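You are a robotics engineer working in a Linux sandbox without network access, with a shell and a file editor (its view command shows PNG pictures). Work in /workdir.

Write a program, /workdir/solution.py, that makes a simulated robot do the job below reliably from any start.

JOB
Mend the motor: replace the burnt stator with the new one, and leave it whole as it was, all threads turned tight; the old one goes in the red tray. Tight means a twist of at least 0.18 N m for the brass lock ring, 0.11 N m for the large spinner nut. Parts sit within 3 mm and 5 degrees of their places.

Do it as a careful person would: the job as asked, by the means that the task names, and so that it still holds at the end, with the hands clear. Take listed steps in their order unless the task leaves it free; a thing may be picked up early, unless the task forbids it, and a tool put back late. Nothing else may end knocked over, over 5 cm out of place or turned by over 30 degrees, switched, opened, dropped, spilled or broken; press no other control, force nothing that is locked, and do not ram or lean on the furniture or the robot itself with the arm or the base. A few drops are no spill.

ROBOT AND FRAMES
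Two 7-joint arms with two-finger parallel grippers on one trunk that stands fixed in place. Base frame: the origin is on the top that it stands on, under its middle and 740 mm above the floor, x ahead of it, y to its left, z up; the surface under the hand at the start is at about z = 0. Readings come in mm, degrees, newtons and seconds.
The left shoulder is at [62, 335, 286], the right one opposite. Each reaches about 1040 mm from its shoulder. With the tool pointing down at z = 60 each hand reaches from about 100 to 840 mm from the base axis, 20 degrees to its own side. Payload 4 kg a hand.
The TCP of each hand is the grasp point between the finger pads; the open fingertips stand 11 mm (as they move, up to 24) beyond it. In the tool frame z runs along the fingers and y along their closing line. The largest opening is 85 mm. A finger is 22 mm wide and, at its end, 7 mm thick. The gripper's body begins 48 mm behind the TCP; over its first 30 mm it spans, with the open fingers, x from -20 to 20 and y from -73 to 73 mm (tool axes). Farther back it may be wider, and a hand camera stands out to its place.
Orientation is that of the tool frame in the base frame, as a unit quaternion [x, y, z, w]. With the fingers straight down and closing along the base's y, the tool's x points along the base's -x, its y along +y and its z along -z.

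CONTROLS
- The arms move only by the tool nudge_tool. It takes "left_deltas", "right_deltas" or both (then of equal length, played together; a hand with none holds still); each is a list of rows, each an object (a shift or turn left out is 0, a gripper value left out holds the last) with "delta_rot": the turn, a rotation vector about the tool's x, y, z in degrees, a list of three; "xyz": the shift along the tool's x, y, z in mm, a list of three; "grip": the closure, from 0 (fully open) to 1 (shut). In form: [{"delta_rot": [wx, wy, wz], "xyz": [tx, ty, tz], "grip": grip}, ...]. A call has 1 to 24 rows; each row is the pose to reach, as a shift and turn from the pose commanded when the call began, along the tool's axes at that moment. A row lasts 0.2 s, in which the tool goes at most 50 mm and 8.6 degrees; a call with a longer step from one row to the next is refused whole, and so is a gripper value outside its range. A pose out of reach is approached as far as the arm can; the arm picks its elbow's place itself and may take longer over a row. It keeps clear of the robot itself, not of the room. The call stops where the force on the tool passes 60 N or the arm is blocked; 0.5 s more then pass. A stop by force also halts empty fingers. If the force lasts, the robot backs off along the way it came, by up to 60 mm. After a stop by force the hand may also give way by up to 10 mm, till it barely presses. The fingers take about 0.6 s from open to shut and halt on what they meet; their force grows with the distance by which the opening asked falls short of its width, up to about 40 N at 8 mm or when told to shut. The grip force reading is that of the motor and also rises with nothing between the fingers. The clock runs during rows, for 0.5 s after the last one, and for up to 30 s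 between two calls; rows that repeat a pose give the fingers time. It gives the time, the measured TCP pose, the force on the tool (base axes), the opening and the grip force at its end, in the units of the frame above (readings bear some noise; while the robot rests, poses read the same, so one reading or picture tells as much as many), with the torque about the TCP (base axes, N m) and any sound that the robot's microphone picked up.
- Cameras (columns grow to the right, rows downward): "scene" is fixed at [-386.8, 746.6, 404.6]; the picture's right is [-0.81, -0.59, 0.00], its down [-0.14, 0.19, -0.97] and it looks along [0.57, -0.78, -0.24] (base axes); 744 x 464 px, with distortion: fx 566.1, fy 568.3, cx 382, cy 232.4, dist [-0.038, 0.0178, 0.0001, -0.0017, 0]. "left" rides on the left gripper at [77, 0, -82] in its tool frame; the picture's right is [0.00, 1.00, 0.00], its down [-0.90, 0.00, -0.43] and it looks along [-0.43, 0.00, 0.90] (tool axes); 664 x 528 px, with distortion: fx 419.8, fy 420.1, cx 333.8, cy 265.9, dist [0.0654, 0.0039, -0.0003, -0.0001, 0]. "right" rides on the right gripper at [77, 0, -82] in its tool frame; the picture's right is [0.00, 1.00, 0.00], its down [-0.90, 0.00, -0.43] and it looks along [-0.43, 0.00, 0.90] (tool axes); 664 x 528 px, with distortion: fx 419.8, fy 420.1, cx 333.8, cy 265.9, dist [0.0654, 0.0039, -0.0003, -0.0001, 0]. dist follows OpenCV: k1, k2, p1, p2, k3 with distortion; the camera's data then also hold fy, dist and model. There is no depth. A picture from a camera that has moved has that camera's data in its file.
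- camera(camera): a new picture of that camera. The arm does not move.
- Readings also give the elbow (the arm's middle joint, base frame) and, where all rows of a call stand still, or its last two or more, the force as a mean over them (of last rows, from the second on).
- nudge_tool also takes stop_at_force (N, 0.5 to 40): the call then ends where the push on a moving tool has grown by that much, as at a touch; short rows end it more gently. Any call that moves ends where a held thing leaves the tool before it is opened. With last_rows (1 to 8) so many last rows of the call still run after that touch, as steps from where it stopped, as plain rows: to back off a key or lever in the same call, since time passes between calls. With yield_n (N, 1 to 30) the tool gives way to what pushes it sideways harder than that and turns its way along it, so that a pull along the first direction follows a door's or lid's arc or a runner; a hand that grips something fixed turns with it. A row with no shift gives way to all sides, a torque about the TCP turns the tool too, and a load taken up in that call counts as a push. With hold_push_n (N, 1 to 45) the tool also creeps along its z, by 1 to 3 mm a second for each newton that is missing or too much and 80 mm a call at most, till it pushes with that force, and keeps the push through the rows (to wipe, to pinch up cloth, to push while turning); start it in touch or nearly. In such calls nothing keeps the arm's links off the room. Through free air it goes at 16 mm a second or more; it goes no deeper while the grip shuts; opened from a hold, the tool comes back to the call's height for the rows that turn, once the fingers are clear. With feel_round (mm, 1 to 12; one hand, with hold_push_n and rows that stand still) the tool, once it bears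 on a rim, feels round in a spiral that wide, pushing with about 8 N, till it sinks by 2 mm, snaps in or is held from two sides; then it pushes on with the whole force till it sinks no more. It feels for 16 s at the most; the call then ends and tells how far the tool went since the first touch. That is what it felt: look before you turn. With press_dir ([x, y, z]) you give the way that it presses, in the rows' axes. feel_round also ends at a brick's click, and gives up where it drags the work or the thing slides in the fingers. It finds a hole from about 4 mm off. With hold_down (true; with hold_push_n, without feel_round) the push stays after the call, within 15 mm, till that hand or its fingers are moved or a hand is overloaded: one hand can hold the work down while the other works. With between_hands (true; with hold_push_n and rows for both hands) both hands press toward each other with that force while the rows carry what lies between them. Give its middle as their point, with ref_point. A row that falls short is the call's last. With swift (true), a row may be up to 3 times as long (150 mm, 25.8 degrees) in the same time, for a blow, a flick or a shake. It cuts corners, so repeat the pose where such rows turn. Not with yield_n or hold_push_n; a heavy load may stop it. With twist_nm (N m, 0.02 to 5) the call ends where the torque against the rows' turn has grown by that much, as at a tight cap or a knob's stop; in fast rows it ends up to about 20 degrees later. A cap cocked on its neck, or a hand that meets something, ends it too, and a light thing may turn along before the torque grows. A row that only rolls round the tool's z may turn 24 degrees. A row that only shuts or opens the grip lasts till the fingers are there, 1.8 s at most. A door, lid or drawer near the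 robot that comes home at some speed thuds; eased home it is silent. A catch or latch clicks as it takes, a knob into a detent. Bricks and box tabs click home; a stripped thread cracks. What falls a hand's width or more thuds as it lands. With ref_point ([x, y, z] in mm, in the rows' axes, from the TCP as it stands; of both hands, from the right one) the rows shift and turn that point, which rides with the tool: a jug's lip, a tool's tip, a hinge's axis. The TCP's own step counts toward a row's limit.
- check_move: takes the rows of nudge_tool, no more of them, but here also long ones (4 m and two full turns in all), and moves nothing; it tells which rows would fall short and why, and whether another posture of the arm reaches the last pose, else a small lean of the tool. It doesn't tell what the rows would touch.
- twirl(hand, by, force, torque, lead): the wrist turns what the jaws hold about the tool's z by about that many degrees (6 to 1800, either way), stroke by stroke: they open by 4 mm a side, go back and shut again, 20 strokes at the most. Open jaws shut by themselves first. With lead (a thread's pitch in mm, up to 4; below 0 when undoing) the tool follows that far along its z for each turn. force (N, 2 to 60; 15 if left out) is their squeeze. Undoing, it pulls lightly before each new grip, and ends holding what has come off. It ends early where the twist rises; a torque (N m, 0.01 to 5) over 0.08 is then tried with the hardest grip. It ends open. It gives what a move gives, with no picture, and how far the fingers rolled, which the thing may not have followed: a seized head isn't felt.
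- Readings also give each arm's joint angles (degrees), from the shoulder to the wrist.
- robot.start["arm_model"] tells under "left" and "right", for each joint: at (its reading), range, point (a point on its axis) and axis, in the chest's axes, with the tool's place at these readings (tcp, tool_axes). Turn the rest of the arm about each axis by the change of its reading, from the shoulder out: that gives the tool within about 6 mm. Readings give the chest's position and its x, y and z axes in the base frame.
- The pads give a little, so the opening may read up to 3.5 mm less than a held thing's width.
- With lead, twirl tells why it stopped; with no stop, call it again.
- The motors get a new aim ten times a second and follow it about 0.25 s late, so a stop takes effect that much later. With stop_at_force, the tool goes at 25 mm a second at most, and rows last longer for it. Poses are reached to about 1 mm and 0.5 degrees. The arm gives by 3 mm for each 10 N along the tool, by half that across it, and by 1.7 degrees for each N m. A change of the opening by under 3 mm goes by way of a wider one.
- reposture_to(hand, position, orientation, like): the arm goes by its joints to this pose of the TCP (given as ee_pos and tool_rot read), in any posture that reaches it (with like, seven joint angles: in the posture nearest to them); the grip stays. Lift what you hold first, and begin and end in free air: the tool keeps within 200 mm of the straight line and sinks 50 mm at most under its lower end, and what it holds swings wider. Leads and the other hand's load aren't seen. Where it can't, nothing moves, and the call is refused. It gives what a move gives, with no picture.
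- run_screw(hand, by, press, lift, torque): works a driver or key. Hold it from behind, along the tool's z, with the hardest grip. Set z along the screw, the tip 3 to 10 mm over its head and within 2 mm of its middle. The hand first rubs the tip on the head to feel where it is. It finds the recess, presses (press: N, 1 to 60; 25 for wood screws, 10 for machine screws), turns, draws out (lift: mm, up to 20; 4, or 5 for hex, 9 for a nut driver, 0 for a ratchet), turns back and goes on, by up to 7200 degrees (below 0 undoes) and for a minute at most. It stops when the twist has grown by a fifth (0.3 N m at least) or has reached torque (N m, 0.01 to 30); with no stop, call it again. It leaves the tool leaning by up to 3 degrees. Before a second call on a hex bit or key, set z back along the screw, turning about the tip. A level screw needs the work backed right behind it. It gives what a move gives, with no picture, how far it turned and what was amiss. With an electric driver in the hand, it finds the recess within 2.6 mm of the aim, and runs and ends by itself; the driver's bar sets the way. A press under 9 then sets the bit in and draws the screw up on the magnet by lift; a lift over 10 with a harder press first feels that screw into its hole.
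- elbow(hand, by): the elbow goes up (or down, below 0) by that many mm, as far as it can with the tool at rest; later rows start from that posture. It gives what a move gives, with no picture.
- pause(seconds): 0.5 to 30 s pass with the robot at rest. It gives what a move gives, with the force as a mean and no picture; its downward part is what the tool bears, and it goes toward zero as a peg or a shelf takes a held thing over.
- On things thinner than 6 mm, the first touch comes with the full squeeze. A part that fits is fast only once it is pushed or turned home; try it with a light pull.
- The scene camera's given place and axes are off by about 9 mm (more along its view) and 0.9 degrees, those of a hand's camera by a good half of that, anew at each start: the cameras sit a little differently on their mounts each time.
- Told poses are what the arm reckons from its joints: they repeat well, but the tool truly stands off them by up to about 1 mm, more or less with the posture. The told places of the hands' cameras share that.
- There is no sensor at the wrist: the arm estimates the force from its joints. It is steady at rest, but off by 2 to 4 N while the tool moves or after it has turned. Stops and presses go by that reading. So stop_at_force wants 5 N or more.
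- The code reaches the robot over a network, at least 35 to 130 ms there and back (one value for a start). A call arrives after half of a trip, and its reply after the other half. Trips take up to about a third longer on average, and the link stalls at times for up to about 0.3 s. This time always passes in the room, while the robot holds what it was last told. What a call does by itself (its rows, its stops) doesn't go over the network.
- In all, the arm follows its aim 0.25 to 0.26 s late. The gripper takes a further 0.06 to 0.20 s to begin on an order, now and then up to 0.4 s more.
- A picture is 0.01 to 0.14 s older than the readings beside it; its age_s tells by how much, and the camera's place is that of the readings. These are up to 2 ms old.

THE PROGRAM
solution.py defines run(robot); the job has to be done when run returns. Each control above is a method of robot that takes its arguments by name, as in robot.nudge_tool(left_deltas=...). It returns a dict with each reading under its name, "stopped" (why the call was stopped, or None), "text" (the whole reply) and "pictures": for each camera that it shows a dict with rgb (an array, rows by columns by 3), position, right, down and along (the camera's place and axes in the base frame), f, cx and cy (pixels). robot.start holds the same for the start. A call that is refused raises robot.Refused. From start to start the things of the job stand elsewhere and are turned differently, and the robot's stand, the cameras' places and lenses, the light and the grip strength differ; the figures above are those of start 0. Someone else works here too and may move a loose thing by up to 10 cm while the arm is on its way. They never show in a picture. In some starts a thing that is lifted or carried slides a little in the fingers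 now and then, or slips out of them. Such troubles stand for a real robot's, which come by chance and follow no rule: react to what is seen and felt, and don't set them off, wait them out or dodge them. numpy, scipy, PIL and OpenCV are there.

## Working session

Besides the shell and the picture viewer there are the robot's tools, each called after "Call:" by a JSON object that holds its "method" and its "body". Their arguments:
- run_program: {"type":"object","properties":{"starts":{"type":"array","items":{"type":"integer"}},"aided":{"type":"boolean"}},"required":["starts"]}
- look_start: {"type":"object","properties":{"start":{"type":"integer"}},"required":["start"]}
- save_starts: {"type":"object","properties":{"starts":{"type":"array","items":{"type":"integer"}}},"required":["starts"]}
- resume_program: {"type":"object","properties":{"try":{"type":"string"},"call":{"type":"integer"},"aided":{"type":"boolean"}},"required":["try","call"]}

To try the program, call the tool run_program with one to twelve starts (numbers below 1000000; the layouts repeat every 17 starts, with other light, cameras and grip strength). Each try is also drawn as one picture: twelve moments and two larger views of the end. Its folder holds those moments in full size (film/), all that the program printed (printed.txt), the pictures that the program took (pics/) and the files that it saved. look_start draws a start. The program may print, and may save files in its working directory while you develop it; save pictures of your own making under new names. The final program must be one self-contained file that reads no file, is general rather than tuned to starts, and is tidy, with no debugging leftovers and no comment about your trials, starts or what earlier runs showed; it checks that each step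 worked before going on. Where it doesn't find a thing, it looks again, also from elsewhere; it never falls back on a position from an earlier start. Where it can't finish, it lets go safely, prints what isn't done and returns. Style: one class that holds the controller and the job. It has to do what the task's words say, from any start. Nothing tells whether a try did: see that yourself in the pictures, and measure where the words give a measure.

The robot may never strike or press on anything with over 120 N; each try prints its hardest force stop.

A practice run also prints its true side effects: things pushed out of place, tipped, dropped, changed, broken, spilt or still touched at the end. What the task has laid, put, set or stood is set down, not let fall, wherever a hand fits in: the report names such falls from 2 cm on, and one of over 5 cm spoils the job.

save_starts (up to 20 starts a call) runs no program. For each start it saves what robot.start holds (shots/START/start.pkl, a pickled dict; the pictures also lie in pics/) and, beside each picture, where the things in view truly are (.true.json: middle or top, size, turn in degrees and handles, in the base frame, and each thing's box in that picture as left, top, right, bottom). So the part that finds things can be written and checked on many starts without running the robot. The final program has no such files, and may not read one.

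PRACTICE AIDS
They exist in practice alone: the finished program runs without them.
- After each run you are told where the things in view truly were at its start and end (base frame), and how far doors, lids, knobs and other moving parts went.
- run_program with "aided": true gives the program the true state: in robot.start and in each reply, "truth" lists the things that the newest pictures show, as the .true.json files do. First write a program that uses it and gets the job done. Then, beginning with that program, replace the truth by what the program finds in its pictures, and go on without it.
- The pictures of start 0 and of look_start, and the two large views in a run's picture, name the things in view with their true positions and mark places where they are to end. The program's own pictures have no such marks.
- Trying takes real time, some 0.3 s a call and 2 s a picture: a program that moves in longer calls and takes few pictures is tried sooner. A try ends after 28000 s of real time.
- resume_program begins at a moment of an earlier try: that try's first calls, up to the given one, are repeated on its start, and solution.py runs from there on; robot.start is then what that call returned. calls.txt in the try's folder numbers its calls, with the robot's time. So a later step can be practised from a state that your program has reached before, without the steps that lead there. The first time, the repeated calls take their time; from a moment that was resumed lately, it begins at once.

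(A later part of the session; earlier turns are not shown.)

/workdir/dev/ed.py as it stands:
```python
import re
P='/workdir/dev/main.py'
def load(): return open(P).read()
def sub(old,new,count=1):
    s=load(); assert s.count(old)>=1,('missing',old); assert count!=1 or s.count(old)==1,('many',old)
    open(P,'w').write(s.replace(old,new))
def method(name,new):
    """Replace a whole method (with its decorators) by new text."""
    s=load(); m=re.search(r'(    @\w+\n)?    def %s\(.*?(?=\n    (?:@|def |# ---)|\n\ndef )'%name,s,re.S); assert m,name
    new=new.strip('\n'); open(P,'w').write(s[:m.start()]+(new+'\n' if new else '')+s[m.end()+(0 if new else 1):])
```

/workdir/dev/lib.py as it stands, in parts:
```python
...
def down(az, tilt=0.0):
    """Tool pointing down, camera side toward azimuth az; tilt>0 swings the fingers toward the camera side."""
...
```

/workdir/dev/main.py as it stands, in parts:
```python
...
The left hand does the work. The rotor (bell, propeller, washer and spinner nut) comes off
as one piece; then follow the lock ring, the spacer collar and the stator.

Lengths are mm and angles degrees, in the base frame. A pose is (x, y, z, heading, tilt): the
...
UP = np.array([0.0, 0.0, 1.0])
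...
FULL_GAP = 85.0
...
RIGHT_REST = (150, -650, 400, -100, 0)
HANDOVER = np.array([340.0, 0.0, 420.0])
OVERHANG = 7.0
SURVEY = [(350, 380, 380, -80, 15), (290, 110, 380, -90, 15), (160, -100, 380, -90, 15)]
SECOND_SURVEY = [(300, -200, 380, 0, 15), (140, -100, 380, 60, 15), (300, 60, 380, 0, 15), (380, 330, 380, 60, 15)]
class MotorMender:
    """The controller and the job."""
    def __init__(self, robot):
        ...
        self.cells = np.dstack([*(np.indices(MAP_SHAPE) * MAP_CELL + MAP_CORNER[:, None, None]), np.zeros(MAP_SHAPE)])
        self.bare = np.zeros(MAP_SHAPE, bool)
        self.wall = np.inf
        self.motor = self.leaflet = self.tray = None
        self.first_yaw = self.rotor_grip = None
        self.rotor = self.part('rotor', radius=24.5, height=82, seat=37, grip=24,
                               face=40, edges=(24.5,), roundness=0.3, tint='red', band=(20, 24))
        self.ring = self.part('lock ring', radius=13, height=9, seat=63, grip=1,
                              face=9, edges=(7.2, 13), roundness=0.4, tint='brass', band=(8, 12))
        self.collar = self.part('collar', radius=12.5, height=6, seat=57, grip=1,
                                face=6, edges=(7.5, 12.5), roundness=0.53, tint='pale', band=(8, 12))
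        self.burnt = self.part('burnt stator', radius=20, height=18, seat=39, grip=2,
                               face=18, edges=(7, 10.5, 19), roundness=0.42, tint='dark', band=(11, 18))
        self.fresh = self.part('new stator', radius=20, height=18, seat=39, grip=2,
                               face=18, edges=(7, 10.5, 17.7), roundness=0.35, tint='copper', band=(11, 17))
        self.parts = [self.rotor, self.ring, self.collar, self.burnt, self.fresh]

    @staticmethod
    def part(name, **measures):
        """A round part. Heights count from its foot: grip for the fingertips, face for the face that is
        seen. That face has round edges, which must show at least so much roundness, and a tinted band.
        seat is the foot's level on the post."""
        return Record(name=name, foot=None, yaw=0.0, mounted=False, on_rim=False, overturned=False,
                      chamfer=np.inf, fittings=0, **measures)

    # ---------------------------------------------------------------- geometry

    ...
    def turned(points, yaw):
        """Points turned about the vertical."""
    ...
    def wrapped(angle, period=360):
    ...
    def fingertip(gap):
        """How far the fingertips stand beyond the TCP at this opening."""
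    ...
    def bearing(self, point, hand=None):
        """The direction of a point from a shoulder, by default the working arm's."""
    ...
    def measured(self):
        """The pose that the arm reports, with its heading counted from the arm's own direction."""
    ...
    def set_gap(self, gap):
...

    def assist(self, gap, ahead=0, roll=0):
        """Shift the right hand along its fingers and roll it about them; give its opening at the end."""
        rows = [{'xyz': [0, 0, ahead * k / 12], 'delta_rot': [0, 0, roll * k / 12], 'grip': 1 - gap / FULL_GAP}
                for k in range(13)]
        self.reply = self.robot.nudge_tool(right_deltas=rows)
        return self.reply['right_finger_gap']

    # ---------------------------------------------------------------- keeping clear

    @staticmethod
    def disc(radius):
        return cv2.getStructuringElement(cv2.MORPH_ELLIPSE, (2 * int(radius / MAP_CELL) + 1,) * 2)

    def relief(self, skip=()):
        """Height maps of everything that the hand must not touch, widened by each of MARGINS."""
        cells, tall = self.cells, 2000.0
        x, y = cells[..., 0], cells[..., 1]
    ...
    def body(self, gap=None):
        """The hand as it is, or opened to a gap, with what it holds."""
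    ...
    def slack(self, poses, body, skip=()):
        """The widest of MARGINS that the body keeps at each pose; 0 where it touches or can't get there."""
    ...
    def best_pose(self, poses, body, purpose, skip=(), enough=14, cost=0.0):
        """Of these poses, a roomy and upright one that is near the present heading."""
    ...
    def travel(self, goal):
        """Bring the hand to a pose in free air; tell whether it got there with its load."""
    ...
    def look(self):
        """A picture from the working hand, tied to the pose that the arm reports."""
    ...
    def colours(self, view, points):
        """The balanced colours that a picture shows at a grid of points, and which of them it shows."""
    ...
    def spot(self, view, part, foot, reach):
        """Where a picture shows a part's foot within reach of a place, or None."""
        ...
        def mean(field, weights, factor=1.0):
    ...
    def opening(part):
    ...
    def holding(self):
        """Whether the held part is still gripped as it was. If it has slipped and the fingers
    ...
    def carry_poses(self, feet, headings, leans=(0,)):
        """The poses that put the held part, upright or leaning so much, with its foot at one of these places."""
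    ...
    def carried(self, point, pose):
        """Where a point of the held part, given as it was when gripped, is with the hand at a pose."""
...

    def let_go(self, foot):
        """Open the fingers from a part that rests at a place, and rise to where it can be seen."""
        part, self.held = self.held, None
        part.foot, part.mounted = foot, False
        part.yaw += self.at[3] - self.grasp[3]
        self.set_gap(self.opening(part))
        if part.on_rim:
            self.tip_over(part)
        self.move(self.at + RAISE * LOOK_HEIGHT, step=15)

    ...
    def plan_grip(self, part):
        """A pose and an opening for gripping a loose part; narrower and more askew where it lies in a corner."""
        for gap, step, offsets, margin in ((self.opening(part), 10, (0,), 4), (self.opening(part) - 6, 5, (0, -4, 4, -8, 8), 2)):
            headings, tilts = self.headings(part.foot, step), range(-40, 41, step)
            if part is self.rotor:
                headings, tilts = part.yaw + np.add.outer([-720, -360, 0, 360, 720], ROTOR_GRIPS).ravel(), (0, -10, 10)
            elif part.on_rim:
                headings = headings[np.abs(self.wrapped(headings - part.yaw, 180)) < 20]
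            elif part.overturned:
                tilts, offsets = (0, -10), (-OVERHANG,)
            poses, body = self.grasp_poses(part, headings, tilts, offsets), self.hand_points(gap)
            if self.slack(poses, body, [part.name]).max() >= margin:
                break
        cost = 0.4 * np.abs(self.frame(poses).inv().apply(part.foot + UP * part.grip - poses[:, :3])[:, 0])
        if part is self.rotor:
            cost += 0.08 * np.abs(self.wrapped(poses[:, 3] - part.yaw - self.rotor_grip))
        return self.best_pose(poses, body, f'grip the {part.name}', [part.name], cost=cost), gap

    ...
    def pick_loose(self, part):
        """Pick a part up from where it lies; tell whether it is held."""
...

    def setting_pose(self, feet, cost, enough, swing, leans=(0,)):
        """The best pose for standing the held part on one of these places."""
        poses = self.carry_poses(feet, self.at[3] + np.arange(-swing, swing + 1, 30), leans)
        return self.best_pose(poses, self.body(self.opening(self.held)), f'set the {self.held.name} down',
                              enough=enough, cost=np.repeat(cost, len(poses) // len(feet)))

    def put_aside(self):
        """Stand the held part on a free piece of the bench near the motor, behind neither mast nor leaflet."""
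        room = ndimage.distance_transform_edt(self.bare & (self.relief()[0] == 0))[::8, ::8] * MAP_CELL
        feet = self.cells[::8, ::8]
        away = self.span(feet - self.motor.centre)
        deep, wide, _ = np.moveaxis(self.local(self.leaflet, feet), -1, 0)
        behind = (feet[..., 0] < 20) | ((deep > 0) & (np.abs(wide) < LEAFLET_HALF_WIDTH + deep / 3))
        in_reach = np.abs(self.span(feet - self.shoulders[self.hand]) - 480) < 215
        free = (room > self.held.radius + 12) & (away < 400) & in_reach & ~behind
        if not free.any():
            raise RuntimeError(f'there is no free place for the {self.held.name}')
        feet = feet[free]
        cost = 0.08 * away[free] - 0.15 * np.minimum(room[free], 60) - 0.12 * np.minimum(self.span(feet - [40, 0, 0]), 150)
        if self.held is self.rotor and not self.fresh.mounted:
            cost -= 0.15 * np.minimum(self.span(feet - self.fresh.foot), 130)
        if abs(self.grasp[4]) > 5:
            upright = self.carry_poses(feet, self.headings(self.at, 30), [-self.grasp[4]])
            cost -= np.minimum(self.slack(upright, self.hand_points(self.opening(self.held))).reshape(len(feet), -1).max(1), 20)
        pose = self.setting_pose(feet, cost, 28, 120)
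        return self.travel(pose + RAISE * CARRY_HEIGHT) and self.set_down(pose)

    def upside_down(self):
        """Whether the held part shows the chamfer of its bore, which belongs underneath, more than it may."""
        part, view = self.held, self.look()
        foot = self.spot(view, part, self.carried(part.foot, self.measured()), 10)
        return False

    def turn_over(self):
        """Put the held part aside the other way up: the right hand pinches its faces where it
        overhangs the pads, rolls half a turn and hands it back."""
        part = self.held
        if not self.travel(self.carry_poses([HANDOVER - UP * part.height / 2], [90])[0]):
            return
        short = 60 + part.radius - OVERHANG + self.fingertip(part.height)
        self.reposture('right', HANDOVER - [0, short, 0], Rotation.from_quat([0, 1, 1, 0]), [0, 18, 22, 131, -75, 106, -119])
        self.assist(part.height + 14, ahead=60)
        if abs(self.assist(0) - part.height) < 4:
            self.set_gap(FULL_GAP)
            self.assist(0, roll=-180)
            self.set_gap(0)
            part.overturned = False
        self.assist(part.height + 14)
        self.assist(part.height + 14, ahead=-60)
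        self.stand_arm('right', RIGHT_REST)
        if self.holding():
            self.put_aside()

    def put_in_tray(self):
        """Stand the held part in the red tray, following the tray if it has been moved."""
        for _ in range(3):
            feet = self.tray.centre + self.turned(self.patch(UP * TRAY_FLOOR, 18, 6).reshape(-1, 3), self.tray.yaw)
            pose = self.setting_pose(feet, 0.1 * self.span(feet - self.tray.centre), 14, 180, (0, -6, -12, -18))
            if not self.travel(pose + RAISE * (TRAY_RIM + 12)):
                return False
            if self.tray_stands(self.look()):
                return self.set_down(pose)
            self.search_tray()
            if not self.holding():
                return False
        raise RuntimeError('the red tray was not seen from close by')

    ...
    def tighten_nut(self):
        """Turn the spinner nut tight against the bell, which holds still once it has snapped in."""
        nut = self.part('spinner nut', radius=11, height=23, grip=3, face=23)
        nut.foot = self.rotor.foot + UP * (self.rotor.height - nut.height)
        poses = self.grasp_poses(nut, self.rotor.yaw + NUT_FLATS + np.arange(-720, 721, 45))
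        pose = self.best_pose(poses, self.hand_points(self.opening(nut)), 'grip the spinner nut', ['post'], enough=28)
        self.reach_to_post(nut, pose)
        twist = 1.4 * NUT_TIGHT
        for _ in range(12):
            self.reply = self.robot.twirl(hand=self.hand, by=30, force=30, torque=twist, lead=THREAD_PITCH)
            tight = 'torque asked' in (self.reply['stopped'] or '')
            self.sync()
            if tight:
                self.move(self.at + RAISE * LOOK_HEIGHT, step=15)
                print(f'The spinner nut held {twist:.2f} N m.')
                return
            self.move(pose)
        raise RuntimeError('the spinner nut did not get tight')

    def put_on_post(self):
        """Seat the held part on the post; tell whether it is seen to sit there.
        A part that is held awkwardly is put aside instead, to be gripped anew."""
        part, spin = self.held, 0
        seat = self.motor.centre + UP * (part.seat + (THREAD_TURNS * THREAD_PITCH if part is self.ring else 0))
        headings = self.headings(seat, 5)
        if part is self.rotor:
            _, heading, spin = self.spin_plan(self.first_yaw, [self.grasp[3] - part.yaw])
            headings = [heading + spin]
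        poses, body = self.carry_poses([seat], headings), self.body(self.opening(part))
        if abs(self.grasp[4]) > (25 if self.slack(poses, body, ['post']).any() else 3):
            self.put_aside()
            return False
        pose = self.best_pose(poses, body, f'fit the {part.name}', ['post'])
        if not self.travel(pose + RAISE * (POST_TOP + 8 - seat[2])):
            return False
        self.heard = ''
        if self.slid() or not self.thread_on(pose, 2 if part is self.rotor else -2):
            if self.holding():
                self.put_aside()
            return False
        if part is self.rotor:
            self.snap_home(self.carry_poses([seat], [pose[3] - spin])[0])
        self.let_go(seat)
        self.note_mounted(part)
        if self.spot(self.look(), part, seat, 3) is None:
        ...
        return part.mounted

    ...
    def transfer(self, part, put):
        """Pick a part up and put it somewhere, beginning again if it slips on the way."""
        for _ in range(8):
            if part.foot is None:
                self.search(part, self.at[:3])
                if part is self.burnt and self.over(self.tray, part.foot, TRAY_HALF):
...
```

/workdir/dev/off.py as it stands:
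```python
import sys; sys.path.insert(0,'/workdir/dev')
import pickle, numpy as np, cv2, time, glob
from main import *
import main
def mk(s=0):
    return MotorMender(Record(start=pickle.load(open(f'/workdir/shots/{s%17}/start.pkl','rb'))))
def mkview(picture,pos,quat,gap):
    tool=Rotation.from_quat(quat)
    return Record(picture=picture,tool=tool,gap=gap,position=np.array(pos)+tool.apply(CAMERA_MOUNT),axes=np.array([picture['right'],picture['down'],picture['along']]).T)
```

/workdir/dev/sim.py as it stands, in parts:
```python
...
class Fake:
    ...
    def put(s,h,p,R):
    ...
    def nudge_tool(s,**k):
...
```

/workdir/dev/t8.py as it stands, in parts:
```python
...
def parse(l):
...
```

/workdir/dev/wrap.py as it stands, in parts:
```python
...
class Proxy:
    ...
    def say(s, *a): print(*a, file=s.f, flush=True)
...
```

```bash
cd /workdir/dev; export OMP_NUM_THREADS=1; cp main_v4.py main.py; python - <<'E'
import sys
sys.path.insert(0,'/workdir/dev')
from ed import *
sub("""as one piece; then follow the lock ring, the spacer collar and the stator.
""","""as one piece; then follow the lock ring, the spacer collar and the stator. The right hand
only helps to turn a part back that has slipped and landed upside down.
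""")
sub("""SURVEY = [(350""","""HANDOVER = np.array([340.0, 0.0, 420.0])
OVERHANG = 7.0
SURVEY = [(350""")
sub("""roundness=0.4, tint='brass', band=(8, 12))""","""roundness=0.4, tint='brass', band=(8, 12),
                              chamfer=0.45, arc=70)""")
sub("""tint='pale', band=(8, 12))""","""tint='pale', band=(8, 12),
                                chamfer=0.2, arc=180)""")
sub("""tint='copper', band=(11, 17))""","""tint='copper', band=(11, 17),
                               chamfer=0.24, arc=70)""")
method('part','''    def part(name, chamfer=np.inf, **measures):
        """A round part. Heights count from its foot: grip for the fingertips, face for the face that is
        seen. That face has round edges, which must show at least so much roundness, and a tinted band.
        seat is the foot's level on the post. On the underside the bore has a chamfer, whose edge is at
        least so strong beside the bore's own, over an arc to either side of the camera."""
        return Record(name=name, foot=None, yaw=0.0, mounted=False, on_rim=False, overturned=False, fittings=0,
                      chamfer=chamfer, chamfer_limit=np.inf, **measures)
''')
sub("""    # ---------------------------------------------------------------- keeping clear
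""",'''    def assist(self, position, orientation, gap):
        """Take the right hand straight to a place, asking for an opening; give the opening that it has there."""
        back = Rotation.from_quat(self.reply['right_tool_rot']).inv()
        shift, turn = back.apply(position - self.reply['right_ee_pos']), (back * orientation).as_rotvec(degrees=True)
        rows = [{'xyz': (share * shift).tolist(), 'delta_rot': (share * turn).tolist(), 'grip': 1 - gap / FULL_GAP}
                for share in np.linspace(0, 1, 24)]
        self.reply = self.robot.nudge_tool(right_deltas=rows)
        if np.linalg.norm(position - self.reply['right_ee_pos']) > 8:
            raise RuntimeError('the right hand was stopped on its way')
        return self.reply['right_finger_gap']

    # ---------------------------------------------------------------- keeping clear
''')
sub("""                headings = headings[np.abs(self.wrapped(headings - part.yaw, 180)) < 20]
""","""                headings = headings[np.abs(self.wrapped(headings - part.yaw, 180)) < 20]
            elif part.overturned:
                tilts, offsets = (0, -10, 10), (-OVERHANG,)
""")
sub("""    def let_go(self, foot):""",'''    def upside_down(self):
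        """Whether the held part, after a fall, shows the chamfer of its underside.
        Once it has been turned over, this face must show more of it than the other did."""
        part = self.held
        if part.chamfer_limit == np.inf:
            return False
        view = self.look()
        foot = self.spot(view, part, self.carried(part.foot, self.measured()), 10)
        if foot is not None:
            spoke = np.outer(part.edges[0] + np.array([-0.4, 0.0, 0.5, 0.9]), [1, 0, 0]) + UP * part.face
            angles = self.at[3] + np.arange(-part.arc, part.arc + 1, 4)
            image, _ = self.colours(view, foot + self.turned(spoke, angles[:, None]))
            steps = np.diff(ndimage.gaussian_filter1d(np.log(image + 12), 1.5, axis=0), axis=1)
            bore, _, chamfer = np.linalg.norm(steps, axis=2).mean(0)
            part.overturned = chamfer / bore > part.chamfer_limit
            part.chamfer_limit = max(chamfer / bore, part.chamfer_limit)
        return part.overturned

    def let_go(self, foot):''')
sub("""    def put_in_tray(self):""",'''    def turn_over(self):
        """Put the held part aside the other way up: the right hand pinches its faces where it
        overhangs the pads, rolls half a turn and hands it back."""
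        part = self.held
        if not self.travel(self.carry_poses([HANDOVER - UP * part.height / 2], [90])[0]):
            return
        rest = np.array(self.reply['right_ee_pos']), Rotation.from_quat(self.reply['right_tool_rot'])
        pinch = HANDOVER - [0, part.radius - OVERHANG + self.fingertip(part.height), 0]
        clear, wide = pinch - [0, 60, 0], part.height + 14
        axes = Rotation.from_quat([0, 1, 1, 0])
        self.assist(clear, axes, wide)
        self.assist(pinch, axes, wide)
        if abs(self.assist(pinch, axes, 0) - part.height) < 4:
            self.set_gap(FULL_GAP)
            for _ in range(2):
                axes = axes * Rotation.from_euler('z', -90, degrees=True)
                self.assist(pinch, axes, 0)
            self.set_gap(0)
            part.overturned = False
        self.assist(pinch, axes, wide)
        self.assist(clear, axes, wide)
        self.assist(*rest, FULL_GAP)
        if self.holding():
            self.put_aside()

    def put_in_tray(self):''')
sub("""        A part that is held awkwardly is put aside instead, to be gripped anew.""","""        A part that is held awkwardly or upside down is put aside instead, to be gripped anew.""")
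sub("""(25 if self.slack(poses, body, ['post']).any() else 3):""","""(25 if self.slack(poses, body, ['post']).any() else 3) or self.upside_down():""")
sub("""        for _ in range(8):
            if part.foot is None:
""","""        for _ in range(12):
            if part.foot is None:
                part.overturned, part.chamfer_limit = False, part.chamfer
""")
sub("""                self.put_aside()
            elif put():""","""                self.put_aside()
            elif part.overturned:
                self.turn_over()
            elif put():""")
method('setting_pose','''    def setting_pose(self, feet, cost, enough, leans=(0,)):
        """The best pose for standing the held part on one of these places."""
        headings = self.at[3] + np.arange(-330, 331, 30)
        poses = self.carry_poses(feet, headings[np.abs(headings - self.bearing(feet.mean(0))) < 180], leans)
        return self.best_pose(poses, self.body(self.opening(self.held)), f'set the {self.held.name} down',
                              enough=enough, cost=np.repeat(cost, len(poses) // len(feet)))
''')
sub("self.setting_pose(feet, cost, 28, 120)","self.setting_pose(feet, cost, 28)")
sub("14, 180, (0, -6, -12, -18))","14, (0, -6, -12, -18))")
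E
grep -n -B2 -A8 "def part" main.py; cat sim.py
```

```text
98-        self.parts = [self.rotor, self.ring, self.collar, self.burnt, self.fresh]
99-
100:    def part(name, chamfer=np.inf, **measures):
101-        """A round part. Heights count from its foot: grip for the fingertips, face for the face that is
102-        seen. That face has round edges, which must show at least so much roundness, and a tinted band.
103-        seat is the foot's level on the post. On the underside the bore has a chamfer, whose edge is at
104-        least so strong beside the bore's own, over an arc to either side of the camera."""
105-        return Record(name=name, foot=None, yaw=0.0, mounted=False, on_rim=False, overturned=False, fittings=0,
106-                      chamfer=chamfer, chamfer_limit=np.inf, **measures)
107-
108-    # ---------------------------------------------------------------- geometry
"""Offline planning simulation with perfect perception."""
from off import *
import json
np.set_printoptions(precision=0,suppress=True,linewidth=220)
def layout(s):
    T={}
    for f in glob.glob(f'/workdir/shots/{s}/pics/*.true.json'):
        t=json.load(open(f))
        for e in (t['things'] if isinstance(t,dict) else t): T[e['name']]=e
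    L={n:(np.array(T[n]['centre'],float)*(1-UP),T[n]['yaw']) for n in ('leaflet','red tray','new stator','long propeller') if n in T}
    for n,v in EXTRA.get(s,{}).items(): L.setdefault(n,(np.array([v[0],v[1],0.]),v[2]))
    return L
EXTRA={0:{'new stator':(19,-188,0)},5:{'red tray':(400,200,160)},10:{'new stator':(156,-244,0)},13:{'red tray':(294,279,143)},14:{'red tray':(409,228,148)},15:{'new stator':(41,-183,0),'red tray':(362,287,138)}}
class Fake:
    class Refused(Exception): pass
    def __init__(s,start): s.start=dict(start); s.r=s.start; s.n=0; s.track=[]
    def put(s,h,p,R):
        s.r=dict(s.r); s.r[h+'_ee_pos']=list(p); s.r[h+'_tool_rot']=list(R.as_quat()); s.r['stopped']=None; s.r['text']=''
        s.r[h+'_elbow']=list(s.m.shoulders[h]+[0,0,400]); return s.r
    def reposture_to(s,hand,position,orientation,like): return s.put(hand,position,Rotation.from_quat(orientation))
    def twirl(s,**k): return dict(s.r,stopped='torque asked')
    def nudge_tool(s,**k):
        h='left' if 'left_deltas' in k else 'right'; s.n+=1
        R=Rotation.from_quat(s.r[h+'_tool_rot']); p=np.array(s.r[h+'_ee_pos'])
        for row in k[h+'_deltas']:
            q=p+R.apply(row['xyz']); s.track.append((*q,s.m.held is not None))
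        r=s.put(h,q,R*Rotation.from_rotvec(row['delta_rot'],degrees=True))
        g=85*(1-row['grip'])
        r[h+'_finger_gap']=g if g>0 else s.last
        r['text']='heard: snap'
        return r
class Sim(MotorMender):
    def look(s): return Record(position=s.at[:3])
    def spot(s,view,part,foot,reach): return np.array(foot)
    def propeller_yaw(s,view): return s.rotor.yaw
    def twist_held(s,p,t): return .3
    def tighten_ring(s): s.reach_to_post(s.ring,s.stroke_range()[1]); s.move(s.at+RAISE*85)
    def tray_stands(s,*a): return True
    def reach_down(s,part,pose): s.robot.last=2*part.radius-1; return super().reach_down(part,pose)
    def survey(s):
        L=s.L; s.reposture('right', (150, -650, 400, -100, 0)); s.reposture('left', (350, 280, 400, -80, 0))
        for p in SURVEY: s.look_from(p)
        s.motor=Record(centre=L['long propeller'][0],yaw=0); s.tray=Record(centre=L['red tray'][0],yaw=L['red tray'][1])
        s.leaflet=Record(centre=L['leaflet'][0]+s.turned([-96.5,0,0],L['leaflet'][1]+90),yaw=L['leaflet'][1]+90)
        for part in (s.burnt,s.collar,s.ring,s.rotor): s.note_mounted(part)
        s.rotor.yaw=s.first_yaw=-75.; s.fresh.foot=L['new stator'][0]
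        s.bare=(s.cells[...,0]>s.motor.centre[0]-235)&(s.cells[...,0]<s.motor.centre[0]+470)&(s.cells[...,1]>-420)
        for turn, height in ((0, 240), (-70, 170), (10, 160), (100, 170)): s.look_down(s.motor.centre, height, s.bearing(s.motor.centre) + turn)
        s.robot.track=[]
    def let_go(s,foot):
        n=s.held.name; super().let_go(foot); s.puts.append((n[:4],foot[:2]))
        if n=='collar' and s.snap is None: s.snap=s.relief()[0]
    def best_pose(s,poses,body,purpose,skip=(),**k):
        p=super().best_pose(poses,body,purpose,skip,**k); sl=s.slack(p[None],body,skip)[0]
        if sl<8 or abs(p[4])>1: s.notes.append(f'{purpose}:{sl:.0f}'+(f' tilt {p[4]:.0f}' if abs(p[4])>1 else ''))
        return p
def simulate(arg):
    s,seed=arg
    import io,contextlib
    f=Fake(pickle.load(open(f'/workdir/shots/{s}/start.pkl','rb'))); m=Sim(f); f.m=m; m.L=layout(s); m.puts=[]; m.snap=None; m.notes=[]
    m.random=np.random.default_rng(seed)
    if seed:
        g=np.random.default_rng(seed*100+s)
        for n,sd in (('long propeller',.7),('leaflet',3),('red tray',3),('new stator',1)): m.L[n]=(m.L[n][0]+np.r_[g.normal(size=2)*sd,0],m.L[n][1])
    t=time.process_time(); o=io.StringIO()
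    with contextlib.redirect_stdout(o): m.run()
    tr=np.array(f.track); held=tr[:,3]>0
    h=m.snap if m.snap is not None else m.relief()[0]
    im=np.dstack([np.clip(h,0,255),m.bare*60,(h>0)*150]).astype(np.uint8).copy()
    px=((tr[:,:2]-MAP_CORNER)/MAP_CELL).astype(int)
    for a,b,k in zip(px[:-1],px[1:],held[1:]): cv2.line(im,(int(a[1]),int(a[0])),(int(b[1]),int(b[0])),(0,255,255) if k else (200,200,200),1)
    im=im[50:400,25:525][::-1,::-1].copy(); cv2.putText(im,str(s),(5,25),0,.9,(255,255,255),2)
    line=f"{s} {o.getvalue().splitlines()[-1][:70]} cpu {time.process_time()-t:.0f} n {f.n} zmax {tr[held,2].max() if held.any() else 0:.0f} "+' '.join(f'{n}{p}' for n,p in m.puts[:3])+' '+'; '.join(m.notes)
    return line,im
if __name__=='__main__':
    from multiprocessing import Pool
    cv2.setNumThreads(0)
    seed=int(sys.argv[1]) if len(sys.argv)>1 else 0
    with Pool(2) as P: R=P.map(simulate,[(s,seed) for s in range(17)])
    for l,_ in R: print(l)
    ims=[cv2.resize(i,None,fx=.64,fy=.64,interpolation=cv2.INTER_AREA) for _,i in R]; ims+=[ims[0]*0]*3
    cv2.imwrite('/workdir/pics/a.png',np.vstack([np.hstack(ims[i:i+4]) for i in range(0,20,4)]))
```

```bash
cd /workdir/dev; export OMP_NUM_THREADS=1; python - <<'E'
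import sys
sys.path.insert(0,'/workdir/dev')
from ed import *
sub("    def part(name, chamfer","    @staticmethod\n    def part(name, chamfer")
E
diff main_v4.py main.py | grep '^<'; time python sim.py 1 | cut -c1-260
```

```text
< as one piece; then follow the lock ring, the spacer collar and the stator.
<                               face=9, edges=(7.2, 13), roundness=0.4, tint='brass', band=(8, 12))
<                                 face=6, edges=(7.5, 12.5), roundness=0.53, tint='pale', band=(8, 12))
<                                face=18, edges=(7, 10.5, 17.7), roundness=0.35, tint='copper', band=(11, 17))
<     def part(name, **measures):
<         seat is the foot's level on the post."""
<         return Record(name=name, foot=None, yaw=0.0, mounted=False, on_rim=False, fittings=0, **measures)
<     def setting_pose(self, feet, cost, enough, swing, leans=(0,)):
<         poses = self.carry_poses(feet, self.at[3] + np.arange(-swing, swing + 1, 30), leans)
<         pose = self.setting_pose(feet, cost, 28, 120)
<             pose = self.setting_pose(feet, 0.1 * self.span(feet - self.tray.centre), 14, 180, (0, -6, -12, -18))
<         A part that is held awkwardly is put aside instead, to be gripped anew."""
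<         if abs(self.grasp[4]) > (25 if self.slack(poses, body, ['post']).any() else 3):
<         for _ in range(8):
0 The motor is mended. cpu 22 n 151 zmax 126 roto[198.  26.] lock[ 166. -230.] coll[ 230. -198.] 
1 The motor is mended. cpu 20 n 152 zmax 126 roto[166.  58.] lock[  54. -150.] coll[ 166. -230.] 
2 The motor is mended. cpu 22 n 151 zmax 126 roto[278. -70.] lock[  54. -150.] coll[ 150. -230.] 
3 The motor is mended. cpu 21 n 151 zmax 126 roto[262. -70.] lock[230. 122.] coll[ 166. -118.] 
4 The motor is mended. cpu 20 n 152 zmax 126 roto[ 166. -118.] lock[262.  -6.] coll[230. 122.] 
5 The motor is mended. cpu 21 n 151 zmax 126 roto[262. -86.] lock[  54. -150.] coll[ 166. -214.] 
6 The motor is mended. cpu 20 n 172 zmax 126 roto[214. -38.] lock[ 134. -166.] coll[  38. -166.] grip the new stator:14 tilt -10; fit the new stator:14 tilt -10
7 The motor is mended. cpu 20 n 154 zmax 126 roto[ 134. -134.] lock[214. 106.] coll[  54. -134.] 
8 The motor is mended. cpu 18 n 154 zmax 126 roto[ 182. -118.] lock[230. 122.] coll[262.  10.] 
9 The motor is mended. cpu 19 n 181 zmax 186 roto[182. -70.] lock[  86. -134.] coll[214.  90.] grip the new stator:14 tilt -10; fit the new stator:14 tilt -10
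10 The motor is mended. cpu 20 n 151 zmax 126 roto[198.  26.] lock[  54. -150.] coll[ 214. -230.] 
11 The motor is mended. cpu 17 n 181 zmax 264 roto[214. -22.] lock[ 150. -102.] coll[ 102. -166.] 
12 The motor is mended. cpu 20 n 152 zmax 126 roto[262.  -6.] lock[ 166. -118.] coll[ 102. -150.] 
13 The motor is mended. cpu 19 n 159 zmax 147 roto[134.  74.] lock[ 102. -214.] coll[278. 170.] set the burnt stator down:14 tilt -6; grip the new stator:14 tilt -10; fit the new stator:36 tilt -10
14 The motor is mended. cpu 19 n 152 zmax 126 roto[ 262. -214.] lock[182. -70.] coll[ 198. -326.] 
15 The motor is mended. cpu 19 n 151 zmax 126 roto[ 166. -230.] lock[ 262. -102.] coll[198.  26.] 
16 The motor is mended. cpu 17 n 184 zmax 236 roto[150. -86.] lock[  22. -134.] coll[ 182. -230.] 
real	3m0.719s
user	5m31.071s
sys	0m3.828s
```

```bash
cd /workdir/dev; cat > e9.py <<'E'

_transfer = MotorMender.transfer
def transfer(s, part, put):
    if put == s.put_on_post and part is not s.rotor:
        _transfer(s, part, s.put_aside)
        part.overturned = True
        s.robot.say('FLIP', part.name)
        if s.pick_loose(part): s.turn_over()
        s.robot.say('FLIPPED', part.name)
        part.foot = None
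    return _transfer(s, part, put)
MotorMender.transfer = transfer
E
cat main.py wrap.py e9.py > ../solution.py; python -c "import ast;ast.parse(open('/workdir/solution.py').read())"
cat > flips.sh <<'E'
for r in "$@"; do echo == $r; grep -A3 "^> upside_down" ../runs/$r/log.txt | grep "SPOT\|^< up" | sed -E "s/.*SPOT (.*) pic.*true (None|.*'tilt', ([0-9]+).*)/\1 tilt \3/; s/< upside_down//" | paste - - | tr '\t\n' ' ;'; echo; grep -c "> turn_over" ../runs/$r/log.txt; grep "out of reach\|left the tool\|hardest" ../runs/$r/log.txt | grep -v " elbow " | sed -E 's/ t [0-9.]+ / /; s/ F \[.*q \[[^]]*\]//' | cut -c1-220; done
E
```

```text
(no output)
```

Call:
{"method": "run_program", "body": {"starts": [13,55,59,76,77,79,82,84], "aided": true}}

```text
start 13: the program ran to its end; ended at 1130 s after 504 calls; force stops 0; side effects: none; picture: runs/037_start13/film.png
truly, at the start (base frame, mm): new stator middle [28.0, -232.0, 9.0], turned -111.0 degrees; long propeller middle [60.0, -100.0, 86.0], turned -75.0 degrees; rotor bell middle [60.0, -100.0, 71.0], turned -90.0 degrees; large spinner nut middle [60.0, -100.0, 108.0], turned -90.0 degrees; scrap top [294.0, 279.0, 4.0], turned 143.0 degrees; leaflet middle [264.0, -121.0, 133.0], turned -94.0 degrees
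truly, at the end (base frame, mm): new stator middle [60.0, -100.0, 48.0], turned 50.0 degrees; white spacer collar middle [61.0, -100.0, 60.0], turned -50.0 degrees; long propeller middle [60.0, -100.0, 86.0], turned -77.0 degrees; blue washer middle [60.0, -100.0, 93.0], turned -92.0 degrees; brass lock ring middle [60.0, -100.0, 67.0], turned -130.0 degrees; rotor bell middle [60.0, -100.0, 71.0], turned -93.0 degrees; large spinner nut middle [60.0, -100.0, 108.0], turned -92.0 degrees; burnt stator middle [296.0, 279.0, 13.0], turned 31.0 degrees; scrap top [294.0, 279.0, 4.0], turned 143.0 degrees; leaflet middle [264.0, -121.0, 133.0], turned -94.0 degrees
The lock ring held 0.35 N m.
The spinner nut held 0.15 N m.
The motor is mended.
calls 504 pics 77 cpu 50

start 55: the program ran to its end; ended at 1044 s after 487 calls; force stops 0; side effects: none; picture: runs/037_start55/film.png
truly, at the start (base frame, mm): new stator middle [36.0, -190.0, 9.0], turned -73.0 degrees; long propeller middle [160.0, 0.0, 86.0], turned -75.0 degrees; blue washer middle [160.0, 0.0, 93.0], turned -90.0 degrees; rotor bell middle [160.0, 0.0, 71.0], turned -90.0 degrees; large spinner nut middle [160.0, 0.0, 108.0], turned -90.0 degrees; scrap top [405.0, 252.0, 4.0], turned 139.0 degrees; leaflet middle [443.0, -114.0, 133.0], turned -84.0 degrees; red tray middle [405.0, 252.0, 14.0], turned 139.0 degrees
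truly, at the end (base frame, mm): new stator middle [160.0, 0.0, 48.0], turned -10.0 degrees; white spacer collar middle [159.0, 0.0, 60.0], turned -85.0 degrees; long propeller middle [160.0, 0.0, 86.0], turned -77.0 degrees; blue washer middle [160.0, 0.0, 93.0], turned -92.0 degrees; brass lock ring middle [160.0, 0.0, 67.0], turned -55.0 degrees; rotor bell middle [160.0, 0.0, 71.0], turned -92.0 degrees; large spinner nut middle [160.0, 0.0, 108.0], turned -91.0 degrees; burnt stator middle [404.0, 254.0, 13.0], turned -120.0 degrees; scrap top [405.0, 252.0, 4.0], turned 139.0 degrees; leaflet middle [443.0, -114.0, 133.0], turned -84.0 degrees; red tray middle [405.0, 252.0, 14.0], turned 139.0 degrees
The lock ring held 0.37 N m.
The spinner nut held 0.15 N m.
The motor is mended.
calls 487 pics 77 cpu 49

start 59: the program ran to its end; ended at 1079 s after 483 calls; force stops 0; side effects: none; picture: runs/037_start59/film.png
truly, at the start (base frame, mm): new stator middle [119.0, -231.0, 9.0], turned -96.0 degrees; long propeller middle [160.0, 0.0, 86.0], turned -75.0 degrees; blue washer middle [160.0, 0.0, 93.0], turned -90.0 degrees; rotor bell middle [160.0, 0.0, 71.0], turned -90.0 degrees; large spinner nut middle [160.0, 0.0, 108.0], turned -90.0 degrees; scrap top [358.0, 402.0, 4.0], turned 176.0 degrees; leaflet middle [397.0, -32.0, 133.0], turned -93.0 degrees; red tray middle [358.0, 402.0, 14.0], turned 176.0 degrees
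truly, at the end (base frame, mm): new stator middle [160.0, 0.0, 48.0], turned -137.0 degrees; white spacer collar middle [161.0, 0.0, 60.0], turned -52.0 degrees; long propeller middle [160.0, 0.0, 86.0], turned -76.0 degrees; blue washer middle [160.0, 0.0, 93.0], turned -91.0 degrees; brass lock ring middle [160.0, 0.0, 67.0], turned -77.0 degrees; rotor bell middle [160.0, 0.0, 71.0], turned -91.0 degrees; large spinner nut middle [160.0, 0.0, 108.0], turned -91.0 degrees; burnt stator middle [359.0, 401.0, 13.0], turned -89.0 degrees; scrap top [358.0, 402.0, 4.0], turned 176.0 degrees; leaflet middle [397.0, -32.0, 133.0], turned -93.0 degrees
The lock ring held 0.35 N m.
The spinner nut held 0.15 N m.
The motor is mended.
calls 483 pics 77 cpu 50

start 76: the program ran to its end; ended at 1119 s after 504 calls; force stops 0; side effects: none; picture: runs/037_start76/film.png
truly, at the start (base frame, mm): new stator middle [119.0, -231.0, 9.0], turned -96.0 degrees; long propeller middle [160.0, 0.0, 86.0], turned -75.0 degrees; blue washer middle [160.0, 0.0, 93.0], turned -90.0 degrees; brass lock ring middle [160.0, 0.0, 67.0], turned -90.0 degrees; rotor bell middle [160.0, 0.0, 71.0], turned -90.0 degrees; large spinner nut middle [160.0, 0.0, 108.0], turned -90.0 degrees; burnt stator middle [160.0, 0.0, 48.0], turned -90.0 degrees; scrap top [358.0, 402.0, 4.0], turned 176.0 degrees; leaflet middle [397.0, -32.0, 133.0], turned -93.0 degrees; red tray middle [358.0, 402.0, 14.0], turned 176.0 degrees; purple stock bin middle [500.0, 580.0, 35.0], turned -86.0 degrees
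truly, at the end (base frame, mm): new stator middle [160.0, 0.0, 48.0], turned 138.0 degrees; white spacer collar middle [161.0, 0.0, 60.0], turned -90.0 degrees; long propeller middle [160.0, 0.0, 86.0], turned -76.0 degrees; blue washer middle [160.0, 0.0, 93.0], turned -91.0 degrees; brass lock ring middle [160.0, 0.0, 67.0], turned -57.0 degrees; rotor bell middle [160.0, 0.0, 71.0], turned -91.0 degrees; large spinner nut middle [160.0, 0.0, 108.0], turned -91.0 degrees; leaflet middle [397.0, -32.0, 133.0], turned -93.0 degrees
The lock ring held 0.32 N m.
The spinner nut held 0.15 N m.
The motor is mended.
calls 504 pics 77 cpu 50

start 77: the program ran to its end; ended at 1183 s after 540 calls; force stops 0; side effects: none; picture: runs/037_start77/film.png
truly, at the start (base frame, mm): new stator middle [-6.0, -244.0, 9.0], turned -9.0 degrees; long propeller middle [110.0, 50.0, 86.0], turned -75.0 degrees; blue washer middle [110.0, 50.0, 93.0], turned -90.0 degrees; rotor bell middle [110.0, 50.0, 71.0], turned -90.0 degrees; large spinner nut middle [110.0, 50.0, 108.0], turned -90.0 degrees; scrap top [382.0, 353.0, 4.0], turned 131.0 degrees; leaflet middle [355.0, 14.0, 133.0], turned -96.0 degrees; purple stock bin middle [450.0, 630.0, 35.0], turned -86.0 degrees; red tray middle [382.0, 353.0, 14.0], turned 131.0 degrees
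truly, at the end (base frame, mm): new stator middle [109.0, 50.0, 48.0], turned 176.0 degrees; white spacer collar middle [110.0, 51.0, 60.0], turned -178.0 degrees; long propeller middle [110.0, 50.0, 86.0], turned -76.0 degrees; blue washer middle [110.0, 50.0, 93.0], turned -91.0 degrees; brass lock ring middle [110.0, 50.0, 67.0], turned -27.0 degrees; rotor bell middle [110.0, 50.0, 71.0], turned -91.0 degrees; large spinner nut middle [110.0, 50.0, 108.0], turned -91.0 degrees; burnt stator middle [384.0, 354.0, 13.0], turned -60.0 degrees; scrap top [383.0, 353.0, 4.0], turned 131.0 degrees; leaflet middle [355.0, 14.0, 133.0], turned -96.0 degrees
The lock ring held 0.41 N m.
The spinner nut held 0.15 N m.
The motor is mended.
calls 540 pics 77 cpu 50

start 79: the program ran to its end; ended at 1148 s after 562 calls; force stops 0; side effects: none; picture: runs/037_start79/film.png
truly, at the start (base frame, mm): long propeller middle [110.0, 50.0, 86.0], turned -75.0 degrees; blue washer middle [110.0, 50.0, 93.0], turned -90.0 degrees; rotor bell middle [110.0, 50.0, 71.0], turned -90.0 degrees; large spinner nut middle [110.0, 50.0, 108.0], turned -90.0 degrees; scrap top [471.0, 409.0, 4.0], turned 153.0 degrees; leaflet middle [349.0, 66.0, 133.0], turned -73.0 degrees; red tray middle [471.0, 409.0, 14.0], turned 153.0 degrees; purple stock bin middle [450.0, 630.0, 35.0], turned -86.0 degrees
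truly, at the end (base frame, mm): new stator middle [110.0, 50.0, 48.0], turned 11.0 degrees; white spacer collar middle [110.0, 50.0, 60.0], turned -120.0 degrees; long propeller middle [110.0, 50.0, 86.0], turned -77.0 degrees; blue washer middle [110.0, 50.0, 93.0], turned -92.0 degrees; brass lock ring middle [110.0, 50.0, 67.0], turned 157.0 degrees; rotor bell middle [110.0, 50.0, 71.0], turned -92.0 degrees; large spinner nut middle [110.0, 50.0, 108.0], turned -91.0 degrees; burnt stator middle [471.0, 407.0, 13.0], turned -30.0 degrees; scrap top [471.0, 409.0, 4.0], turned 153.0 degrees; leaflet middle [349.0, 66.0, 133.0], turned -73.0 degrees
The lock ring held 0.30 N m.
The spinner nut held 0.15 N m.
The motor is mended.
calls 562 pics 77 cpu 51

start 82: the program ran to its end; ended at 1084 s after 517 calls; force stops 0; side effects: none; picture: runs/037_start82/film.png
truly, at the start (base frame, mm): new stator middle [7.0, -202.0, 9.0], turned -58.0 degrees; long propeller middle [160.0, -200.0, 86.0], turned -75.0 degrees; rotor bell middle [160.0, -200.0, 71.0], turned -90.0 degrees; large spinner nut middle [160.0, -200.0, 108.0], turned -90.0 degrees; leaflet middle [435.0, -173.0, 133.0], turned -87.0 degrees; red tray middle [409.0, 228.0, 14.0], turned 148.0 degrees
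truly, at the end (base frame, mm): new stator middle [160.0, -200.0, 48.0], turned -96.0 degrees; white spacer collar middle [160.0, -200.0, 60.0], turned -146.0 degrees; long propeller middle [160.0, -200.0, 86.0], turned -77.0 degrees; blue washer middle [160.0, -200.0, 93.0], turned -92.0 degrees; brass lock ring middle [160.0, -200.0, 67.0], turned -70.0 degrees; rotor bell middle [160.0, -200.0, 71.0], turned -92.0 degrees; large spinner nut middle [160.0, -200.0, 108.0], turned -91.0 degrees; burnt stator middle [409.0, 229.0, 13.0], turned -120.0 degrees; leaflet middle [435.0, -173.0, 133.0], turned -87.0 degrees
The lock ring held 0.27 N m.
The spinner nut held 0.15 N m.
The motor is mended.
calls 517 pics 80 cpu 52

start 84: the program ran to its end; ended at 1123 s after 557 calls; force stops 0; side effects: none; picture: runs/037_start84/film.png
truly, at the start (base frame, mm): new stator middle [84.0, -185.0, 9.0], turned -66.0 degrees; long propeller middle [110.0, 50.0, 86.0], turned -75.0 degrees; blue washer middle [110.0, 50.0, 93.0], turned -90.0 degrees; rotor bell middle [110.0, 50.0, 71.0], turned -90.0 degrees; large spinner nut middle [110.0, 50.0, 108.0], turned -90.0 degrees; scrap top [330.0, 383.0, 4.0], turned -175.0 degrees; red tray middle [330.0, 383.0, 14.0], turned -175.0 degrees; leaflet middle [291.0, 64.0, 133.0], turned -85.0 degrees; purple stock bin middle [450.0, 630.0, 35.0], turned -86.0 degrees
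truly, at the end (base frame, mm): new stator middle [110.0, 50.0, 48.0], turned -161.0 degrees; white spacer collar middle [110.0, 50.0, 60.0], turned -71.0 degrees; long propeller middle [110.0, 50.0, 86.0], turned -76.0 degrees; blue washer middle [110.0, 50.0, 93.0], turned -91.0 degrees; brass lock ring middle [110.0, 50.0, 67.0], turned 64.0 degrees; rotor bell middle [110.0, 50.0, 71.0], turned -91.0 degrees; large spinner nut middle [110.0, 50.0, 108.0], turned -90.0 degrees; burnt stator middle [330.0, 382.0, 13.0], turned 90.0 degrees; scrap top [330.0, 383.0, 4.0], turned -175.0 degrees; leaflet middle [291.0, 64.0, 133.0], turned -85.0 degrees
The lock ring held 0.27 N m.
The spinner nut held 0.15 N m.
The motor is mended.
calls 557 pics 80 cpu 54
```

```bash
cd /workdir/dev; bash flips.sh $(ls ../runs | grep 037_); grep " r 24" ../runs/037_start13/log.txt | cut -c1-170 | sed -n '1,9p;41,48p'
```

```text
== 037_start13
new stator tilt 180  True;new stator tilt 0  False;collar tilt 179  True;collar tilt 1  False;lock ring tilt 179  True;lock ring tilt 0  False; False ;
6
== 037_start55
new stator tilt 180  True;new stator tilt 0  False;collar tilt 177  True;collar tilt 4  False;lock ring tilt 180  True;lock ring tilt 0  False; False ;
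6
== 037_start59
new stator tilt 180  True;new stator tilt 0  False;collar tilt 177  True;collar tilt 2  False;lock ring tilt 180  True;lock ring tilt 0  False; False ;
6
== 037_start76
new stator tilt 180  True;new stator tilt 0  False;collar tilt 179  True;collar tilt 1  False;lock ring tilt 180  True;lock ring tilt 0  False; False ;
6
== 037_start77
new stator tilt 180  True;new stator tilt 0  False;collar tilt 178  True;collar tilt 1  False;lock ring tilt 180  True;lock ring tilt 0  False; False ;
6
== 037_start79
new stator tilt 180  True;new stator tilt 0  False;collar tilt 176  True;collar tilt 3  False;lock ring tilt 180  True;lock ring tilt 0  False; False ;
6
== 037_start82
new stator tilt 180  True;new stator tilt 0  False;collar tilt 178  True;collar tilt 2  False;lock ring tilt 179  True;lock ring tilt 0  False; False ;
6
4 nudge l 6  [537.8, -74.3, 360.7] az 180.0 left hand out of reach, approached as far as the arm can: row 4 (row 4: joint 6 at its end (1 is at the shoulder); short by 18.0 mm and 0.0 degrees)
19 nudge l 13  [158.2, -199.5, 203.8] az -119.4 left hand out of reach, approached as far as the arm can: row 7 (row 7: the arm would meet the other arm; short by 6.0 mm and 7.0 degrees)
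== 037_start84
new stator tilt 180  True;new stator tilt 0  False;collar tilt 180  True;collar tilt 1  False;lock ring tilt 179  True;lock ring tilt 0  False; False ;
6
145 nudge r 24  t 305.3 [340.3, -97.3, 419.8] az 14.2 F [1.0, -1.1, 0.4] Tz -0.18 gap 31.7 gf 0.1 q [-35, 20, -24, 130, -76, 90, -122]
146 nudge r 24  t 310.7 [339.9, -36.9, 419.4] az 111.7 F [1.1, -0.7, -0.7] Tz -0.17 gap 31.7 gf 0.1 q [-26, 19, -28, 132, -86, 82, -122]
147 nudge r 24  t 316.5 [340.5, -37.3, 420.1] az -128.8 F [0.6, -1.3, -1.9] Tz -0.19 gap 18.0 gf 43.4 q [-26, 18, -28, 132, -86, 82, -122]
149 nudge r 24  t 323.2 [340.6, -37.6, 419.8] az -89.6 F [-0.1, -2.7, -0.7] Tz -0.51 gap 18.0 gf 44.0 q [-28, 20, -30, 132, -85, 82, -32]
150 nudge r 24  t 328.6 [339.5, -37.4, 420.7] az 9.4 F [-0.9, -2.0, 1.1] Tz -0.41 gap 18.0 gf 43.9 q [-29, 19, -31, 132, -85, 81, 58]
152 nudge r 24  t 336.1 [338.4, -36.9, 420.4] az 90.0 F [-1.7, -2.9, -0.2] Tz -0.66 gap 32.3 gf 0.0 q [-29, 19, -31, 132, -86, 81, 59]
153 nudge r 24  t 341.5 [340.3, -97.3, 419.5] az -179.9 F [-0.3, -0.8, 0.6] Tz -0.51 gap 32.3 gf 0.1 q [-37, 20, -27, 130, -75, 89, 57]
154 nudge r 24  t 347.7 [150.1, -650.6, 399.0] az -100.1 F [0.7, 0.0, -1.6] Tz -0.36 gap 85.1 gf 0.2 q [-68, 3, 7, 87, 0, 91, -25]
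190 nudge r 24  t 417.8 [340.3, -97.2, 419.8] az 45.1 F [-0.7, -0.2, -0.6] Tz -0.37 gap 32.3 gf 0.0 q [-34, 20, -23, 130, -76, 90, -123]
390 nudge r 24  t 891.7 [338.0, -88.7, 420.1] az 63.7 F [1.1, -1.0, 0.7] Tz -0.31 gap 23.1 gf 0.0 q [-27, 18, -16, 131, -77, 92, -122]
391 nudge r 24  t 897.1 [340.7, -30.6, 420.0] az 0.0 F [1.0, -2.5, 0.0] Tz -0.26 gap 23.1 gf 0.1 q [-18, 18, -20, 132, -87, 85, -121]
392 nudge r 24  t 902.9 [340.4, -30.4, 420.3] az -143.3 F [1.4, -3.4, 1.5] Tz -0.28 gap 9.2 gf 43.2 q [-18, 17, -20, 132, -87, 84, -121]
394 nudge r 24  t 909.9 [339.7, -29.8, 419.6] az -90.2 F [-1.6, -3.8, -0.3] Tz -0.64 gap 9.2 gf 44.0 q [-18, 18, -20, 132, -88, 85, -31]
395 nudge r 24  t 915.3 [340.5, -30.3, 420.3] az -134.8 F [-1.9, -2.0, 0.6] Tz -0.62 gap 9.2 gf 44.2 q [-18, 18, -20, 132, -87, 85, 59]
397 nudge r 24  t 922.3 [339.6, -30.2, 420.1] az -45.0 F [-1.5, -2.5, 0.2] Tz -0.57 gap 23.1 gf 0.0 q [-18, 18, -20, 132, -87, 85, 59]
398 nudge r 24  t 927.7 [339.7, -89.9, 420.0] az 135.1 F [-2.8, -2.9, -1.0] Tz -0.88 gap 23.1 gf 0.2 q [-26, 18, -15, 131, -77, 93, 59]
399 nudge r 24  t 933.7 [151.3, -650.3, 396.5] az -99.7 F [0.4, 0.7, 0.9] Tz -0.38 gap 85.1 gf 0.1 q [-58, 3, 18, 87, -1, 91, -24]
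```

```bash
cd /workdir/dev; cp main.py main_v5.py; awk 'length>120{print FNR": "$0}' main.py; python - <<'E'
import re,ast
s=open('/workdir/dev/main.py').read()
for n in re.findall(r'^([A-Z_]+) =',s,re.M)+re.findall(r'def (\w+)',s):
    if len(re.findall(r'\b'+n+r'\b',s))<2: print('unused',n)
print([w for w in ('truth','trial','debug','start ','pickle','open(') if w in s])
E
python -m pyflakes main.py 2>&1 | head
```

```text
393:                 bends = best + self.random.normal(size=(100, 2, 5)) * [[120, 120, 0, 50, 4], [50, 50, 0, 25, 4]] * spread
483:             return (value > 1.12 * around) & (saturation < 0.3) if tint == 'pale' else value < np.maximum(0.7 * around, 42)
524:         likely = (roundness == ndimage.maximum_filter(roundness, int(3 / cell) | 1)) & (self.span(points - foot) <= reach)
594:                     self.colours(view, guesses[:, None] * (1 - UP) + self.turned(outline + inward * shift, guesses[:, 2:]))
660:             place, score = self.peak(*self.screw_map(view, self.motor.centre + self.turned(screw, self.motor.yaw), 18, 0.3))
697:             self.motor, self.leaflet, self.tray = self.find_motor(views), self.find_leaflet(views), self.find_tray(views)
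711:         plate = self.motor.centre + self.turned([[(x, y, PLATE_TOP) for y in range(-44, 45, 4)] for x in (-46, 46)], self.motor.yaw)
876:         for gap, step, offsets, margin in ((self.opening(part), 10, (0,), 4), (self.opening(part) - 6, 5, (0, -4, 4, -8, 8), 2)):
948:         cost = 0.08 * away[free] - 0.15 * np.minimum(room[free], 60) - 0.12 * np.minimum(self.span(feet - [40, 0, 0]), 150)
953:             cost -= np.minimum(self.slack(upright, self.hand_points(self.opening(self.held))).reshape(len(feet), -1).max(1), 20)
1016:                     cost = 0.1 * abs(spin) + 0.05 * abs(self.wrapped(grip, 180)) + 0.01 * abs(heading - self.bearing(seated.foot))
1092:         """Lower the held part over the post until so far short of a pose, trying round the aim where it bears on the post."""
unused __init__
['start ']
python3.13: No module named pyflakes
```

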